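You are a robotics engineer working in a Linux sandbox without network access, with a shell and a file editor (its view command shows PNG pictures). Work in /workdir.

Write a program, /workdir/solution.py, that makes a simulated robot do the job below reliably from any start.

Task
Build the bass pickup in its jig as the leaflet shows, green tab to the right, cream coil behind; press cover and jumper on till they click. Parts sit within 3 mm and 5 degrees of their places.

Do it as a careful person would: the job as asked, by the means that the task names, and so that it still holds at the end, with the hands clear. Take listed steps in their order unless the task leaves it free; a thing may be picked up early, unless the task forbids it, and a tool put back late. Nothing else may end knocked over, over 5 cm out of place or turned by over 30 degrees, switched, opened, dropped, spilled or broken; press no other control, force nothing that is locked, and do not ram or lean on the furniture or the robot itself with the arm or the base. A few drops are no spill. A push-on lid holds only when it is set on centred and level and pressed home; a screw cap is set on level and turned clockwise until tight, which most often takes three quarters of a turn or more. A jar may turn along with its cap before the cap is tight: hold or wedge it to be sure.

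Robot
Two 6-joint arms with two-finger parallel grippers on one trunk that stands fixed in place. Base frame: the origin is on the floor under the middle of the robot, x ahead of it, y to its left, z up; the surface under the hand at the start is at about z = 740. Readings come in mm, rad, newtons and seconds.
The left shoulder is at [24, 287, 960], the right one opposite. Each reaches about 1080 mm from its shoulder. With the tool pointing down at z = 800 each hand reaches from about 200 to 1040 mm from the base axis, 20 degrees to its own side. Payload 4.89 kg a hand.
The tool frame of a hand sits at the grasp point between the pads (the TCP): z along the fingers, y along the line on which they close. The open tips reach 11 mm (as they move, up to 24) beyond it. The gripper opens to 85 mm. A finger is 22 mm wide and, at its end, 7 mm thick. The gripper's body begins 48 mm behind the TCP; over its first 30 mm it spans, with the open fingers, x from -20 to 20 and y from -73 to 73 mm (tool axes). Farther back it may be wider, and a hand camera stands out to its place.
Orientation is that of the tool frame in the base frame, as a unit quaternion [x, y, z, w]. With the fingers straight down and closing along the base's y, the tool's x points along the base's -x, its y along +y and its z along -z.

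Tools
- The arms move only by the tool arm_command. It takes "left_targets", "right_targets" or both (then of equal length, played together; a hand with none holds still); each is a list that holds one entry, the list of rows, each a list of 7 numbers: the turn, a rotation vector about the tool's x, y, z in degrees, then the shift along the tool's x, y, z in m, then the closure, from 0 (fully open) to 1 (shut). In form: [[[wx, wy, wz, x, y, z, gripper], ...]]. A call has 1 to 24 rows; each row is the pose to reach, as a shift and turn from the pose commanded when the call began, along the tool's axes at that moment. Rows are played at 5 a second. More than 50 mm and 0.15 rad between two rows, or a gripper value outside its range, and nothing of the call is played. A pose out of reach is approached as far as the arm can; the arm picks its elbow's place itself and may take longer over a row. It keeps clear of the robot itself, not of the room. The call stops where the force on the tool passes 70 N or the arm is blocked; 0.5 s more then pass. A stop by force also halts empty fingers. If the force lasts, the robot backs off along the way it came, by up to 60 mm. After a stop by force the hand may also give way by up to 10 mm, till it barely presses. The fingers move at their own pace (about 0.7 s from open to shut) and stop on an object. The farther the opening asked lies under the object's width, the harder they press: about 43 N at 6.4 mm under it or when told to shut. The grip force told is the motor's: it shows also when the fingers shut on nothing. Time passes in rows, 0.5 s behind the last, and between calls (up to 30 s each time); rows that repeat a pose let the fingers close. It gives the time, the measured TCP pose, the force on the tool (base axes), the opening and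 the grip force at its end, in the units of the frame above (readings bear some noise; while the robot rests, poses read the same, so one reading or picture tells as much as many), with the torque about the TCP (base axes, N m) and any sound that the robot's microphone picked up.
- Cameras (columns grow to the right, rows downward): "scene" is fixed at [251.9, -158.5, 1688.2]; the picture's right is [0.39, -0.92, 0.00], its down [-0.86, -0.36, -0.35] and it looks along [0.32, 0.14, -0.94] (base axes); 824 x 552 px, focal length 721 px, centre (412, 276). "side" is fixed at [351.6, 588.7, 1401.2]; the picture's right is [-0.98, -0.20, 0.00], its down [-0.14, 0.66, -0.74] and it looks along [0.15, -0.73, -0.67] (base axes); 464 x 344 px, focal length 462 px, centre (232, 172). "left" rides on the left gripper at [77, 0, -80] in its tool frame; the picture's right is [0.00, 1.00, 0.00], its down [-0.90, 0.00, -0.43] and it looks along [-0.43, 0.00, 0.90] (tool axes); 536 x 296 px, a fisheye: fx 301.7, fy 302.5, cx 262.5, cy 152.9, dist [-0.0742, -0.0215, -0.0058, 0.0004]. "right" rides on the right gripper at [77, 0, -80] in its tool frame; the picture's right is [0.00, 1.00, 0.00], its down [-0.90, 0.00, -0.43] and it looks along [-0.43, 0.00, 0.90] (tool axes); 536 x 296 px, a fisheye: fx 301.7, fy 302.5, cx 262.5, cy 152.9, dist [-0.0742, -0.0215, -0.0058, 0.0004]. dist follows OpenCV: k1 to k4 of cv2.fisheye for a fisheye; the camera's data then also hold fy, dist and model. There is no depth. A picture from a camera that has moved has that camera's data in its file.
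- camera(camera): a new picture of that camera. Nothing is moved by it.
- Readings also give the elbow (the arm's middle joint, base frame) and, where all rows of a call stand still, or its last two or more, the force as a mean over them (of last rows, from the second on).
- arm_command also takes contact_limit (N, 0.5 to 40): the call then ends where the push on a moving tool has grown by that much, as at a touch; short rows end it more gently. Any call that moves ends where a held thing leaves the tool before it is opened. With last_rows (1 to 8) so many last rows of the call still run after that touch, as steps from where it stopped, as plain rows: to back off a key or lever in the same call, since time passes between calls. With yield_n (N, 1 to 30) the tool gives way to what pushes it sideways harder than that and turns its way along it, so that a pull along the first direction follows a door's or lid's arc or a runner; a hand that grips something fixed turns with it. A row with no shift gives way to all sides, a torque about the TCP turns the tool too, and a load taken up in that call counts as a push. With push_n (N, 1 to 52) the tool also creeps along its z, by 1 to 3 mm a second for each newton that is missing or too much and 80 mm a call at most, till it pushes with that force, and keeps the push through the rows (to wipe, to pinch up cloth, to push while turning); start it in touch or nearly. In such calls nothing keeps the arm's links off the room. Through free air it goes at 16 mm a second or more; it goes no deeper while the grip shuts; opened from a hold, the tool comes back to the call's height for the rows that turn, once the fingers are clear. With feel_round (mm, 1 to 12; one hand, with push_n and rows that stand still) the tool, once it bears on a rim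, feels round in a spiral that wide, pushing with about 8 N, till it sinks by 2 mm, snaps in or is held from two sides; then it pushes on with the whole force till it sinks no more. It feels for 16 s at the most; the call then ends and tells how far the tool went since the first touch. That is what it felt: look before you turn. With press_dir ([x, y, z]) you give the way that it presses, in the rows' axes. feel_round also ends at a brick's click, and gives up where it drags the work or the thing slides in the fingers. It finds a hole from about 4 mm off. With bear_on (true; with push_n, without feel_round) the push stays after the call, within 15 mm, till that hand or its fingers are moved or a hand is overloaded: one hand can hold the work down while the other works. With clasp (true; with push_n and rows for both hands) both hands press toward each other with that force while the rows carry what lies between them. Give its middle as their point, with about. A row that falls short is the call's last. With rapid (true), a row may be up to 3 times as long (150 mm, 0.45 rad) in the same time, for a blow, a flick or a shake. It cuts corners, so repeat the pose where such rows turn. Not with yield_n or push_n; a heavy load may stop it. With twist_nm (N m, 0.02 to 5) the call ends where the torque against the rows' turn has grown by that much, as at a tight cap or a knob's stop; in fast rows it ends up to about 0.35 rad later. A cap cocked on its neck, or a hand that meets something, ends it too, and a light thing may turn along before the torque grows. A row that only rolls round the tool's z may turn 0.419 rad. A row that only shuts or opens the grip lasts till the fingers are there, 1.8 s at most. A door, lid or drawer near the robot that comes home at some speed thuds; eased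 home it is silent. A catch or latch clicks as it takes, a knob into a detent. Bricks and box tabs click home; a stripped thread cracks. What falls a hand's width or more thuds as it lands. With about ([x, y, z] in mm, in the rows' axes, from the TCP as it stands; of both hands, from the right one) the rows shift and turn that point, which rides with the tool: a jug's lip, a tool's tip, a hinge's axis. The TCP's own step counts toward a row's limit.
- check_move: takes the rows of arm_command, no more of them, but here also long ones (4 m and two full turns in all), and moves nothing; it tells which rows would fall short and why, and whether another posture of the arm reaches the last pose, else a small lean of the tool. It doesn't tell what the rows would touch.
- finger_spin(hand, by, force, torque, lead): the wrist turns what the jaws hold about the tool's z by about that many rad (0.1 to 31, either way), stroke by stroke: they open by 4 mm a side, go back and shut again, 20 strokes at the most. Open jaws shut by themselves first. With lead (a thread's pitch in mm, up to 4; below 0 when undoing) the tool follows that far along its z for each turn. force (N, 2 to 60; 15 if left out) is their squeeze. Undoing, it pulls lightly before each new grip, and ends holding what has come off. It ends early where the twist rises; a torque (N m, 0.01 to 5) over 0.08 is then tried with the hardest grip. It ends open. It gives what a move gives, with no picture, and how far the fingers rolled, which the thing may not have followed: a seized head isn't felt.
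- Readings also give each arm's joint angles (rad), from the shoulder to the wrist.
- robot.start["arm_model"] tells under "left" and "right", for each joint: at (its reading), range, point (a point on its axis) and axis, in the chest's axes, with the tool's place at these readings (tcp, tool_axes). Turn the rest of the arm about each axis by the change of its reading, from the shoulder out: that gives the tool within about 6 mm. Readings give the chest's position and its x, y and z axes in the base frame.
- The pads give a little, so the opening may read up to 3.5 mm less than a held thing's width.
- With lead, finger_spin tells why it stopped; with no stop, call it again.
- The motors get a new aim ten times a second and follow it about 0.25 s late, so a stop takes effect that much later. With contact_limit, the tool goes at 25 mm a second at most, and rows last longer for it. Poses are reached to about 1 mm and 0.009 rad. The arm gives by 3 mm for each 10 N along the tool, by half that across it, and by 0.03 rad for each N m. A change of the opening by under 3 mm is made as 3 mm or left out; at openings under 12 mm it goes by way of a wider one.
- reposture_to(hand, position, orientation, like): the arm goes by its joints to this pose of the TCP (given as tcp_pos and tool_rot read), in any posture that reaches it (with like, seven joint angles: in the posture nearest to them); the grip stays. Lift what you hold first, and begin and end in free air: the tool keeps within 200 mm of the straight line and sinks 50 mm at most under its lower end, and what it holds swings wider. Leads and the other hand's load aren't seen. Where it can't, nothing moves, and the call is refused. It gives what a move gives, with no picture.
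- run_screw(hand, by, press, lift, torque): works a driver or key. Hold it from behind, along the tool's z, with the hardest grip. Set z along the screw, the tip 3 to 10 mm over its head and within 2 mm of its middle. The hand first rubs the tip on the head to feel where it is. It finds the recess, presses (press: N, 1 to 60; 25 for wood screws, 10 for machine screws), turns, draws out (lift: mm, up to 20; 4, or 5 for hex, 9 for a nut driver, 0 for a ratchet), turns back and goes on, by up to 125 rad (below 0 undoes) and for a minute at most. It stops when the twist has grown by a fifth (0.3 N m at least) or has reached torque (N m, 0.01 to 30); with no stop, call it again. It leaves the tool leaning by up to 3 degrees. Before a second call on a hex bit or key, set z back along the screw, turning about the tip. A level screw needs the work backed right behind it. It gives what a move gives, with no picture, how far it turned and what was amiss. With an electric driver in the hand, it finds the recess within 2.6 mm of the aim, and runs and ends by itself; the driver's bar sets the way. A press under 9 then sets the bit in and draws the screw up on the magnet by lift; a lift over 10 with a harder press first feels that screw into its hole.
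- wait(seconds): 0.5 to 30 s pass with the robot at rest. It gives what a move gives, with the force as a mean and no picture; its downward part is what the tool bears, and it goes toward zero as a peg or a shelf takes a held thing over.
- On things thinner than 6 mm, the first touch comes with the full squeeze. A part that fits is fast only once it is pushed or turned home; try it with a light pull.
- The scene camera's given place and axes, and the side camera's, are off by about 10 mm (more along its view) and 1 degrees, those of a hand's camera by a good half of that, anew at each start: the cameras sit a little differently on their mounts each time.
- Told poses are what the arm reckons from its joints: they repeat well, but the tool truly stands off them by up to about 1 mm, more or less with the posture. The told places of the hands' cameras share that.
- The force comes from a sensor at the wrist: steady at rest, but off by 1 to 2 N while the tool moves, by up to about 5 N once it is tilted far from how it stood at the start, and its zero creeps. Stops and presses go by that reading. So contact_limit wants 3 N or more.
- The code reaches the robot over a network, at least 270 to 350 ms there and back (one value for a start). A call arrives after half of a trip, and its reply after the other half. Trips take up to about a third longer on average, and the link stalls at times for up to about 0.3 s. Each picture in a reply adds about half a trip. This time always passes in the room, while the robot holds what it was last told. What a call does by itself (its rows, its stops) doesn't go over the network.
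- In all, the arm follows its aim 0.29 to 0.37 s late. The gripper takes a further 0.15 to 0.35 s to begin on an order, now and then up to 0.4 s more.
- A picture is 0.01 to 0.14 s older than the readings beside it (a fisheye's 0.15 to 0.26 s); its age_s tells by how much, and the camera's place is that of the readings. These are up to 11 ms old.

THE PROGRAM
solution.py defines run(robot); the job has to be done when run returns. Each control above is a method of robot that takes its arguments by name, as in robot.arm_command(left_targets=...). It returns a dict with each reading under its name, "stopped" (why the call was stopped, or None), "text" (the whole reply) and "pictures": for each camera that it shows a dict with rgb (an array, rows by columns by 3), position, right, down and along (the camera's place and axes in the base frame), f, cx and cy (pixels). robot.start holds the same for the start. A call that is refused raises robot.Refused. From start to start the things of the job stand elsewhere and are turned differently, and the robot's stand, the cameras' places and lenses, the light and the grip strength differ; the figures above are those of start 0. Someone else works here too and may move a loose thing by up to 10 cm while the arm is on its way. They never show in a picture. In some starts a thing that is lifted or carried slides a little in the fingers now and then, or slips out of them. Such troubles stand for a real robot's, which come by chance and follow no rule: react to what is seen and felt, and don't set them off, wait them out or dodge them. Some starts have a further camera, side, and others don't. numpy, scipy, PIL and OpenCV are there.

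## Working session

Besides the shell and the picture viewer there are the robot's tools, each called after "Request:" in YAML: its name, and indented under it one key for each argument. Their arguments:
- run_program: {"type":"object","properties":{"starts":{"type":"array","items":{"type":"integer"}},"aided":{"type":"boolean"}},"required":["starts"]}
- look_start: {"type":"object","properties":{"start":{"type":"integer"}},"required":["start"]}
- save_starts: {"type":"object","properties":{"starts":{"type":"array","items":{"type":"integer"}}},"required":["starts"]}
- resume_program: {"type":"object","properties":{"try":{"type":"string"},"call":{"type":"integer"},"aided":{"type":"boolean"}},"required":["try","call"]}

Start 0 reads:
clock: 0.0
left_tcp_pos: [539.9, 151.3, 1079.4]
left_tool_rot: [0.0, 1.0, 0.0, -0.001]
left_ft_force: [0.0, 0.0, 0.0]
left_moment: [0.0, 0.0, 0.0]
left_gripper_width: 85.1
left_grip_force: 0.1
left_joint angles: [0.265, 0.11, 0.0, 1.618, 1.724, 1.571, 0.265]
left_elbow: [103.2, 401.0, 1382.0]
right_tcp_pos: [575.1, -278.2, 1067.5]
right_tool_rot: [0.0, 1.0, 0.0, 0.0]
right_ft_force: [0.0, 0.0, 0.0]
right_moment: [0.0, 0.0, 0.0]
right_gripper_width: 85.1
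right_grip_force: 0.1
right_joint angles: [0.016, 0.077, 0.0, 1.686, 1.761, 1.571, 0.014]
right_elbow: [92.1, -413.2, 1384.0]
chest position: [0.1, 0.1, 960.1]
chest axes: [[1.0, 0.0, 0.0], [0.0, 1.0, 0.0], [0.0, 0.0, 1.0]]
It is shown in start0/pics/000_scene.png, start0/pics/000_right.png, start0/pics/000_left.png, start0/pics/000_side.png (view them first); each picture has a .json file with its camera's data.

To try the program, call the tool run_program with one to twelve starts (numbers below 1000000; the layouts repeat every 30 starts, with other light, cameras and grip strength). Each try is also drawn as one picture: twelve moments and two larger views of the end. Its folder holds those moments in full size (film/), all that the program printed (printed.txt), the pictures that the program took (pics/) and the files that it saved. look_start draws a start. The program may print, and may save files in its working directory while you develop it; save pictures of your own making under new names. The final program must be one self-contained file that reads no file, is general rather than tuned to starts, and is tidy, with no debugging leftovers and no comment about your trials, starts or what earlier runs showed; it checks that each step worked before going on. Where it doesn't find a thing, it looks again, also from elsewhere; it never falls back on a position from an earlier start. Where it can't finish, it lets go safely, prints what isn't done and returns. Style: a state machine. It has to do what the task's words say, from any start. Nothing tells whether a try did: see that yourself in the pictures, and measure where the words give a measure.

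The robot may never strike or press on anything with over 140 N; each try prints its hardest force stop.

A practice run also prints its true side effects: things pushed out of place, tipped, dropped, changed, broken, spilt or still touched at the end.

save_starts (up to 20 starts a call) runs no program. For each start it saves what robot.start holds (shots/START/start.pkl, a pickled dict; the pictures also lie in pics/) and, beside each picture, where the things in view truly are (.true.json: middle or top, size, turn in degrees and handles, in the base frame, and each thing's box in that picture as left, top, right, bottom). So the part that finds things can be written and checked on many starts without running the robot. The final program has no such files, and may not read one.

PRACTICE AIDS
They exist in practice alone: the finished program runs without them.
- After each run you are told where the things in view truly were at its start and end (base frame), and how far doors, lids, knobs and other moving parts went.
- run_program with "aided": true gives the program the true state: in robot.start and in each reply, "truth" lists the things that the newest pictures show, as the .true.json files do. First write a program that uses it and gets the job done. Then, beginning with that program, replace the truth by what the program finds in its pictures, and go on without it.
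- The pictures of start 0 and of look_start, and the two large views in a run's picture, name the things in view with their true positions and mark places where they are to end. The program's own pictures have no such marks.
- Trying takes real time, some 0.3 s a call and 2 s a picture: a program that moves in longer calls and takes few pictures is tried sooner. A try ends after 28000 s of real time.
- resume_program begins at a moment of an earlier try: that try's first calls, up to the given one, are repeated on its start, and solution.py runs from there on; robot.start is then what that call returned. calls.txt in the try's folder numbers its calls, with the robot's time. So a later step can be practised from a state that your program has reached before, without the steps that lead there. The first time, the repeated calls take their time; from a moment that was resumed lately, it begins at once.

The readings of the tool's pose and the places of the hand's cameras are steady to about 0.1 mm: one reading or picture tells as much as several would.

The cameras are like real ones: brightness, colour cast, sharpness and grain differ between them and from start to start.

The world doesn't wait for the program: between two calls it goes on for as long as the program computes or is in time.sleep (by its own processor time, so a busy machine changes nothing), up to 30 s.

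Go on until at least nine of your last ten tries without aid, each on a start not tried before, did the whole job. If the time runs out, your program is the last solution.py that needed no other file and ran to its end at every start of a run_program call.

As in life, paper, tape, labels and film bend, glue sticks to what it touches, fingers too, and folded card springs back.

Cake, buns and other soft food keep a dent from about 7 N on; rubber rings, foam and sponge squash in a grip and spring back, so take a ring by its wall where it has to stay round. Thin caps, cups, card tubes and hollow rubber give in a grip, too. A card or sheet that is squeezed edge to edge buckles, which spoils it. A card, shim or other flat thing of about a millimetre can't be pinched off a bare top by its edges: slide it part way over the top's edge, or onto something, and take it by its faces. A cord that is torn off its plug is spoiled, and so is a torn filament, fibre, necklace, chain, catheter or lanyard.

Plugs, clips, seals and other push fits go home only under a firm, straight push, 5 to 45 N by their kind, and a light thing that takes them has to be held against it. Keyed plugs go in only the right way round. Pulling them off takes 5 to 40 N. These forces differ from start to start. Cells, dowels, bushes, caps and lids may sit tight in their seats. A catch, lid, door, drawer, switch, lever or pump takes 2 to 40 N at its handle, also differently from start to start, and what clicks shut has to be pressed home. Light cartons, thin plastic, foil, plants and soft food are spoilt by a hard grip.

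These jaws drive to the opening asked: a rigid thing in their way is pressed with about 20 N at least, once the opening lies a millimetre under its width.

```bash
cd /workdir; ls -laR . | head -50; for f in start0/pics/*.json; do echo $f; cat $f; echo; done
```

```text
.:
total 16
drwxr-xr-x  4 agent agent 4096 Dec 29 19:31 .
drwxr-xr-x 22 root  root  4096 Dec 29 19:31 ..
drwxr-xr-x  2 agent agent 4096 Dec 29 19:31 pics
drwxr-xr-x  3 agent agent 4096 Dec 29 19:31 start0

./pics:
total 8
drwxr-xr-x 2 agent agent 4096 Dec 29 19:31 .
drwxr-xr-x 4 agent agent 4096 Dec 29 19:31 ..

./start0:
total 12
drwxr-xr-x 3 agent agent 4096 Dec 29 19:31 .
drwxr-xr-x 4 agent agent 4096 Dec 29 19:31 ..
drwxr-xr-x 2 agent agent 4096 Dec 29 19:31 pics

./start0/pics:
total 1612
drwxr-xr-x 2 agent agent   4096 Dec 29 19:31 .
drwxr-xr-x 3 agent agent   4096 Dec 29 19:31 ..
-rw-r--r-- 1 agent agent    270 Jan  1  1970 000_left.json
-rw-r--r-- 1 agent agent 243965 Jan  1  1970 000_left.png
-rw-r--r-- 1 agent agent    272 Jan  1  1970 000_right.json
-rw-r--r-- 1 agent agent 250824 Jan  1  1970 000_right.png
-rw-r--r-- 1 agent agent    196 Jan  1  1970 000_scene.json
-rw-r--r-- 1 agent agent 854108 Jan  1  1970 000_scene.png
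-rw-r--r-- 1 agent agent    196 Jan  1  1970 000_side.json
-rw-r--r-- 1 agent agent 267602 Jan  1  1970 000_side.png
start0/pics/000_left.json
{"position": [462.8, 151.3, 1160.2], "right": [-0.0015, 1.0, 0.0003], "down": [0.9026, 0.0013, 0.4305], "along": [0.4305, 0.001, -0.9026], "f": 301.7, "cx": 262.5, "cy": 152.9, "fy": 302.5, "dist": [-0.0742, -0.0215, -0.0058, 0.0004], "model": "fisheye", "age_s": 0.165}
start0/pics/000_right.json
{"position": [498.9, -278.4, 1145.9], "right": [-0.0015, 1.0, 0.0001], "down": [0.9022, 0.0012, 0.4313], "along": [0.4313, 0.0008, -0.9022], "f": 301.7, "cx": 262.5, "cy": 152.9, "fy": 302.5, "dist": [-0.0742, -0.0215, -0.0058, 0.0004], "model": "fisheye", "age_s": 0.237}
start0/pics/000_scene.json
{"position": [251.9, -158.5, 1688.2], "right": [0.3874, -0.9219, 0.0], "down": [-0.8637, -0.363, -0.3498], "along": [0.3225, 0.1355, -0.9368], "f": 721.4, "cx": 412.0, "cy": 276.0, "age_s": 0.076}
start0/pics/000_side.json
{"position": [351.6, 588.7, 1401.2], "right": [-0.979, -0.2037, 0.0], "down": [-0.1368, 0.6575, -0.7409], "along": [0.1509, -0.7254, -0.6716], "f": 462.5, "cx": 232.0, "cy": 172.0, "age_s": 0.101}
```

View /workdir/start0/pics/000_scene.png

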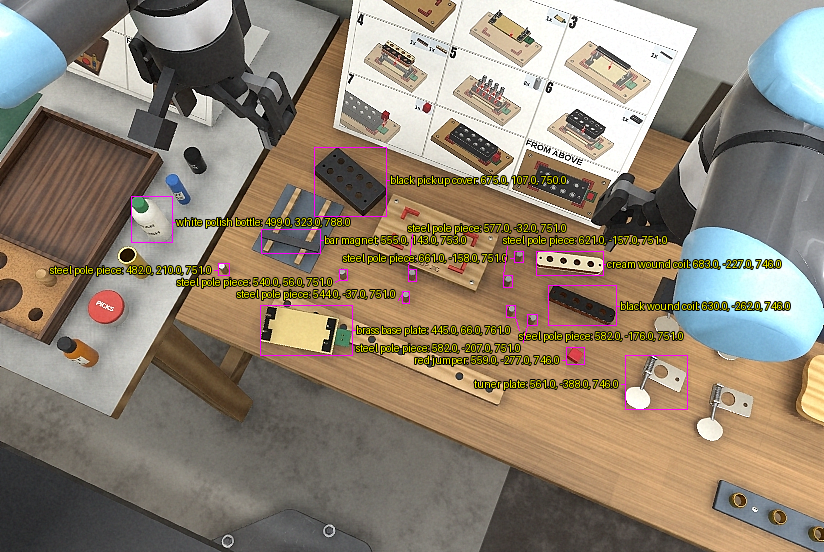

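View /workdir/start0/pics/000_right.png

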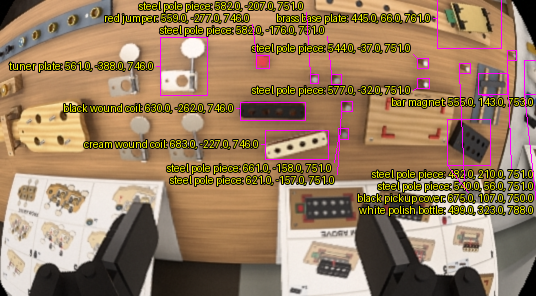

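View /workdir/start0/pics/000_left.png

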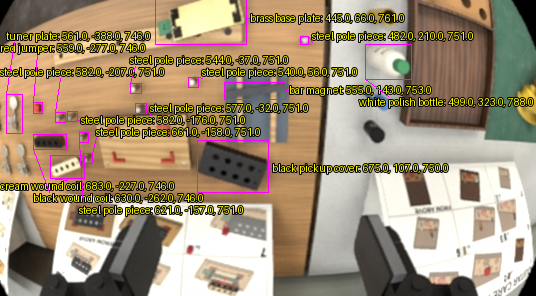

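View /workdir/start0/pics/000_side.png

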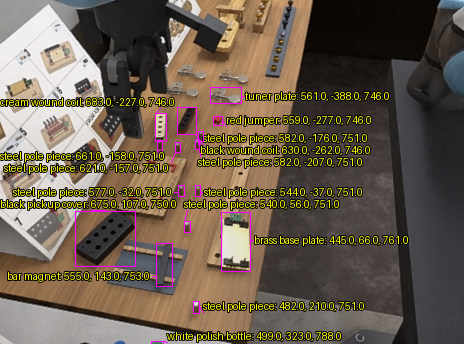

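Request:
save_starts:
  starts: [0,1,2,3,4,5,6,7,8,9,10,11,12,13,14,15,16,17,18,19]

```text
shots/0: start.pkl, pics/000_scene.true.json, pics/000_right.true.json, pics/000_left.true.json, pics/000_side.true.json
shots/1: start.pkl, pics/000_scene.true.json, pics/000_right.true.json, pics/000_left.true.json, pics/000_side.true.json
shots/2: start.pkl, pics/000_scene.true.json, pics/000_right.true.json, pics/000_left.true.json, pics/000_side.true.json
shots/3: start.pkl, pics/000_scene.true.json, pics/000_right.true.json, pics/000_left.true.json, pics/000_side.true.json
shots/4: start.pkl, pics/000_scene.true.json, pics/000_right.true.json, pics/000_left.true.json, pics/000_side.true.json
shots/5: start.pkl, pics/000_scene.true.json, pics/000_right.true.json, pics/000_left.true.json, pics/000_side.true.json
shots/6: start.pkl, pics/000_scene.true.json, pics/000_right.true.json, pics/000_left.true.json, pics/000_side.true.json
shots/7: start.pkl, pics/000_scene.true.json, pics/000_right.true.json, pics/000_left.true.json, pics/000_side.true.json
shots/8: start.pkl, pics/000_scene.true.json, pics/000_right.true.json, pics/000_left.true.json, pics/000_side.true.json
shots/9: start.pkl, pics/000_scene.true.json, pics/000_right.true.json, pics/000_left.true.json, pics/000_side.true.json
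shots/10: start.pkl, pics/000_scene.true.json, pics/000_right.true.json, pics/000_left.true.json, pics/000_side.true.json
shots/11: start.pkl, pics/000_scene.true.json, pics/000_right.true.json, pics/000_left.true.json, pics/000_side.true.json
shots/12: start.pkl, pics/000_scene.true.json, pics/000_right.true.json, pics/000_left.true.json, pics/000_side.true.json
shots/13: start.pkl, pics/000_scene.true.json, pics/000_right.true.json, pics/000_left.true.json, pics/000_side.true.json
shots/14: start.pkl, pics/000_scene.true.json, pics/000_right.true.json, pics/000_left.true.json, pics/000_side.true.json
shots/15: start.pkl, pics/000_scene.true.json, pics/000_right.true.json, pics/000_left.true.json, pics/000_side.true.json
shots/16: start.pkl, pics/000_scene.true.json, pics/000_right.true.json, pics/000_left.true.json, pics/000_side.true.json
shots/17: start.pkl, pics/000_scene.true.json, pics/000_right.true.json, pics/000_left.true.json, pics/000_side.true.json
shots/18: start.pkl, pics/000_scene.true.json, pics/000_right.true.json, pics/000_left.true.json, pics/000_side.true.json
shots/19: start.pkl, pics/000_scene.true.json, pics/000_right.true.json, pics/000_left.true.json, pics/000_side.true.json
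```

```bash
cd /workdir; ls shots shots/0 pics | head -100; nproc; free -g; python3 -c "import cv2, numpy, scipy; print(cv2.__version__, numpy.__version__, scipy.__version__)"; python3 --version; pip list 2>/dev/null
```

```text
pics:

shots:
0
1
10
11
12
13
14
15
16
17
18
19
2
3
4
5
6
7
8
9

shots/0:
pics
start.pkl
2
               total        used        free      shared  buff/cache   available
Mem:               3           0           3           0           0           3
Swap:              0           0           0
4.12.0 2.3.5 1.16.1
Python 3.13.15
```

```bash
cd /workdir; ls shots/0/pics; cat shots/0/pics/000_scene.true.json; echo; python3 -c "
import pickle
d=pickle.load(open('shots/0/start.pkl','rb'))
for k,v in d.items():
    if k=='pictures':
        for c,p in v.items(): print(c,{a:(b.shape if a=='rgb' else b) for a,b in p.items()})
    else: print(k,repr(v))
"
```

```text
000_left.json
000_left.png
000_left.true.json
000_right.json
000_right.png
000_right.true.json
000_scene.json
000_scene.png
000_scene.true.json
000_side.json
000_side.png
000_side.true.json
{"time_s": 0.0, "things": [{"name": "brass base plate", "centre": [445.0, 66.0, 761.0], "size": [120.0, 50.0, 25.0], "yaw": -78.0, "tilt": 14, "foot_top_z": [740.0, 782.0], "box": [260, 305, 352, 355]}, {"name": "bar magnet", "centre": [555.0, 143.0, 753.0], "size": [84.0, 12.0, 5.0], "yaw": -83.0, "tilt": 0, "foot_top_z": [751.0, 756.0], "box": [261, 229, 320, 253]}, {"name": "cream wound coil", "centre": [683.0, -227.0, 746.0], "size": [92.0, 21.0, 12.0], "yaw": -74.0, "tilt": 0, "foot_top_z": [740.0, 752.0], "box": [536, 251, 603, 275]}, {"name": "black wound coil", "centre": [630.0, -262.0, 746.0], "size": [92.0, 21.0, 12.0], "yaw": -91.0, "tilt": 0, "foot_top_z": [740.0, 752.0], "box": [548, 285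, 616, 325]}, {"name": "steel pole piece", "centre": [482.0, 210.0, 751.0], "size": [9.0, 9.0, 22.0], "yaw": -105.0, "tilt": 0, "foot_top_z": [740.0, 762.0], "box": [218, 263, 229, 275]}, {"name": "steel pole piece", "centre": [577.0, -32.0, 751.0], "size": [9.0, 9.0, 22.0], "yaw": -65.0, "tilt": 0, "foot_top_z": [740.0, 762.0], "box": [408, 269, 416, 281]}, {"name": "steel pole piece", "centre": [582.0, -176.0, 751.0], "size": [9.0, 9.0, 22.0], "yaw": -26.0, "tilt": 0, "foot_top_z": [740.0, 762.0], "box": [506, 305, 515, 317]}, {"name": "steel pole piece", "centre": [661.0, -158.0, 751.0], "size": [9.0, 9.0, 22.0], "yaw": -37.0, "tilt": 0, "foot_top_z": [740.0, 762.0], "box": [514, 251, 523, 262]}, {"name": "steel pole piece", "centre": [582.0, -207.0, 751.0], "size": [9.0, 9.0, 22.0], "yaw": 164.0, "tilt": 0, "foot_top_z": [740.0, 762.0], "box": [527, 314, 537, 325]}, {"name": "steel pole piece", "centre": [540.0, 56.0, 751.0], "size": [9.0, 9.0, 22.0], "yaw": -15.0, "tilt": 0, "foot_top_z": [740.0, 762.0], "box": [339, 269, 347, 280]}, {"name": "steel pole piece", "centre": [621.0, -157.0, 751.0], "size": [9.0, 9.0, 22.0], "yaw": 82.0, "tilt": 0, "foot_top_z": [740.0, 762.0], "box": [503, 275, 512, 287]}, {"name": "steel pole piece", "centre": [544.0, -37.0, 751.0], "size": [9.0, 9.0, 22.0], "yaw": 163.0, "tilt": 0, "foot_top_z": [740.0, 762.0], "box": [402, 291, 409, 303]}, {"name": "black pickup cover", "centre": [675.0, 107.0, 750.0], "size": [100.0, 50.0, 20.0], "yaw": -110.0, "tilt": 0, "foot_top_z": [740.0, 760.0], "box": [314, 147, 386, 216]}, {"name": "red jumper", "centre": [559.0, -277.0, 746.0], "size": [12.0, 15.0, 16.0], "yaw": -102.0, "tilt": 90, "foot_top_z": [740.0, 752.0], "box": [566, 347, 584, 364]}, {"name": "tuner plate", "centre": [561.0, -388.0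, 746.0], "size": [65.0, 78.0, 12.0], "yaw": -94.0, "tilt": 0, "foot_top_z": [740.0, 753.0], "box": [625, 355, 687, 409]}, {"name": "white polish bottle", "centre": [499.0, 323.0, 788.0], "size": [33.0, 33.0, 96.0], "yaw": -90.0, "tilt": 0, "foot_top_z": [740.0, 836.0], "box": [131, 196, 172, 242]}]}
stopped None
text 'clock: 0.0\nleft_tcp_pos: [539.9, 151.3, 1079.4]\nleft_tool_rot: [0.0, 1.0, 0.0, -0.001]\nleft_ft_force: [0.0, 0.0, 0.0]\nleft_moment: [0.0, 0.0, 0.0]\nleft_gripper_width: 85.1\nleft_grip_force: 0.1\nleft_joint angles: [0.265, 0.11, 0.0, 1.618, 1.724, 1.571, 0.265]\nleft_elbow: [103.2, 401.0, 1382.0]\nright_tcp_pos: [575.1, -278.2, 1067.5]\nright_tool_rot: [0.0, 1.0, 0.0, 0.0]\nright_ft_force: [0.0, 0.0, 0.0]\nright_moment: [0.0, 0.0, 0.0]\nright_gripper_width: 85.1\nright_grip_force: 0.1\nright_joint angles: [0.016, 0.077, 0.0, 1.686, 1.761, 1.571, 0.014]\nright_elbow: [92.1, -413.2, 1384.0]\nchest position: [0.1, 0.1, 960.1]\nchest axes: [[1.0, 0.0, 0.0], [0.0, 1.0, 0.0], [0.0, 0.0, 1.0]]'
clock 0.0
left_tcp_pos [539.9, 151.3, 1079.4]
left_tool_rot [0.0, 1.0, 0.0, -0.001]
left_ft_force [0.0, 0.0, 0.0]
left_moment [0.0, 0.0, 0.0]
left_gripper_width 85.1
left_grip_force 0.1
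left_joint angles [0.265, 0.11, 0.0, 1.618, 1.724, 1.571, 0.265]
left_elbow [103.2, 401.0, 1382.0]
right_tcp_pos [575.1, -278.2, 1067.5]
right_tool_rot [0.0, 1.0, 0.0, 0.0]
right_ft_force [0.0, 0.0, 0.0]
right_moment [0.0, 0.0, 0.0]
right_gripper_width 85.1
right_grip_force 0.1
right_joint angles [0.016, 0.077, 0.0, 1.686, 1.761, 1.571, 0.014]
right_elbow [92.1, -413.2, 1384.0]
chest position [0.1, 0.1, 960.1]
chest axes [[1.0, 0.0, 0.0], [0.0, 1.0, 0.0], [0.0, 0.0, 1.0]]
scene {'position': array([ 251.9, -158.5, 1688.2]), 'right': array([ 0.3874, -0.9219,  0.    ]), 'down': array([-0.8637, -0.363 , -0.3498]), 'along': array([ 0.3225,  0.1355, -0.9368]), 'f': 721.4, 'cx': 412.0, 'cy': 276.0, 'age_s': 0.076, 'rgb': (552, 824, 3)}
right {'position': array([ 498.9, -278.4, 1145.9]), 'right': array([-1.5e-03,  1.0e+00,  1.0e-04]), 'down': array([0.9022, 0.0012, 0.4313]), 'along': array([ 4.313e-01,  8.000e-04, -9.022e-01]), 'f': 301.7, 'cx': 262.5, 'cy': 152.9, 'fy': 302.5, 'dist': array([-0.0742, -0.0215, -0.0058,  0.0004]), 'model': 'fisheye', 'age_s': 0.237, 'rgb': (296, 536, 3)}
left {'position': array([ 462.8,  151.3, 1160.2]), 'right': array([-1.5e-03,  1.0e+00,  3.0e-04]), 'down': array([0.9026, 0.0013, 0.4305]), 'along': array([ 0.4305,  0.001 , -0.9026]), 'f': 301.7, 'cx': 262.5, 'cy': 152.9, 'fy': 302.5, 'dist': array([-0.0742, -0.0215, -0.0058,  0.0004]), 'model': 'fisheye', 'age_s': 0.165, 'rgb': (296, 536, 3)}
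side {'position': array([ 351.6,  588.7, 1401.2]), 'right': array([-0.979 , -0.2037,  0.    ]), 'down': array([-0.1368,  0.6575, -0.7409]), 'along': array([ 0.1509, -0.7254, -0.6716]), 'f': 462.5, 'cx': 232.0, 'cy': 172.0, 'age_s': 0.101, 'rgb': (344, 464, 3)}
arm_model {'left': {'at': [0.26477, 0.10961, 0.0, 1.61705, 1.72526, 1.5708, 0.26529], 'range': [[-2.96706, 2.96706], [-1.65806, 1.95477], [0.0, 0.0], [0.03491, 2.86234], [-1.15192, 4.76475], [-2.96706, 2.96706], [-3.05433, 3.05433]], 'point': [[60.0, 420.0, 0.0], [23.9, 286.8, 0.0], [23.9, 286.8, 0.0], [103.0, 401.1, 422.5], [476.8, 299.8, 361.6], [443.6, 177.2, 361.6], [539.9, 151.1, 261.4]], 'axis': [[0.0, 0.0, -1.0], [0.2616, 0.9652, 0.0], [0.0, 0.0, 0.0], [0.2616, 0.9652, 0.0], [-0.2616, -0.9652, 0.0], [0.9652, -0.2616, -0.0016], [0.0015, -0.0005, 1.0]], 'slides': [False, False, False, False, False, False, False], 'tcp': [539.7, 151.1, 119.4], 'tool_axes': [[-1.0, -0.0005, 0.0015], [-0.0005, 1.0, 0.0005], [-0.0015, 0.0005, -1.0]]}, 'right': {'at': [0.01484, 0.0761, 0.0, 1.68529, 1.76104, 1.57062, 0.01449], 'range': [[-2.96706, 2.96706], [-1.65806, 1.95477], [0.0, 0.0], [0.03491, 2.86234], [-1.15192, 4.76475], [-2.96706, 2.96706], [-3.05433, 3.05433]], 'point': [[60.0, -420.0, 0.0], [58.0, -282.0, 0.0], [58.0, -282.0, 0.0], [92.2, -412.5, 423.8], [477.1, -406.8, 349.4], [475.2, -279.8, 349.4], [575.1, -278.3, 249.4]], 'axis': [[0.0, 0.0, 1.0], [-0.0149, 0.9999, 0.0], [0.0, 0.0, 0.0], [-0.0149, 0.9999, 0.0], [0.0149, -0.9999, 0.0], [-0.9999, -0.0149, 0.0005], [-0.0005, 0.0001, -1.0]], 'slides': [False, False, False, False, False, False, False], 'tcp': [575.1, -278.3, 107.4], 'tool_axes': [[-1.0, -0.0004, 0.0005], [-0.0004, 1.0, 0.0001], [-0.0005, 0.0001, -1.0]]}}
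```

Request:
save_starts:
  starts: [20,21,22,23,24,25,26,27,28,29]

```text
shots/20: start.pkl, pics/000_scene.true.json, pics/000_right.true.json, pics/000_left.true.json, pics/000_side.true.json
shots/21: start.pkl, pics/000_scene.true.json, pics/000_right.true.json, pics/000_left.true.json, pics/000_side.true.json
shots/22: start.pkl, pics/000_scene.true.json, pics/000_right.true.json, pics/000_left.true.json, pics/000_side.true.json
shots/23: start.pkl, pics/000_scene.true.json, pics/000_right.true.json, pics/000_left.true.json, pics/000_side.true.json
shots/24: start.pkl, pics/000_scene.true.json, pics/000_right.true.json, pics/000_left.true.json, pics/000_side.true.json
shots/25: start.pkl, pics/000_scene.true.json, pics/000_right.true.json, pics/000_left.true.json, pics/000_side.true.json
shots/26: start.pkl, pics/000_scene.true.json, pics/000_right.true.json, pics/000_left.true.json, pics/000_side.true.json
shots/27: start.pkl, pics/000_scene.true.json, pics/000_right.true.json, pics/000_left.true.json, pics/000_side.true.json
shots/28: start.pkl, pics/000_scene.true.json, pics/000_right.true.json, pics/000_left.true.json, pics/000_side.true.json
shots/29: start.pkl, pics/000_scene.true.json, pics/000_right.true.json, pics/000_left.true.json, pics/000_side.true.json
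```

```bash
cd /workdir; mkdir -p v; python3 -c "
import cv2
im=cv2.imread('shots/0/pics/000_scene.png')
cv2.imwrite('v/a.png',cv2.resize(im[0:400,200:720],None,fx=3,fy=3,interpolation=cv2.INTER_CUBIC))
import numpy as np
for k in range(0,30,6):
  ims=[cv2.imread(f'shots/{i}/pics/000_scene.png') for i in range(k,k+6)]
  print([i.shape for i in ims])
  ims=[cv2.resize(i,(824,552)) for i in ims]
  cv2.imwrite(f'v/m{k}.png',np.vstack([np.hstack(ims[j:j+2]) for j in (0,2,4)]))
"
```

```text
[(552, 824, 3), (552, 824, 3), (552, 824, 3), (552, 824, 3), (552, 824, 3), (552, 824, 3)]
[(552, 824, 3), (552, 824, 3), (552, 824, 3), (552, 824, 3), (552, 824, 3), (552, 824, 3)]
[(552, 824, 3), (552, 824, 3), (552, 824, 3), (552, 824, 3), (552, 824, 3), (552, 824, 3)]
[(552, 824, 3), (552, 824, 3), (552, 824, 3), (552, 824, 3), (552, 824, 3), (552, 824, 3)]
[(552, 824, 3), (552, 824, 3), (552, 824, 3), (552, 824, 3), (552, 824, 3), (552, 824, 3)]
```

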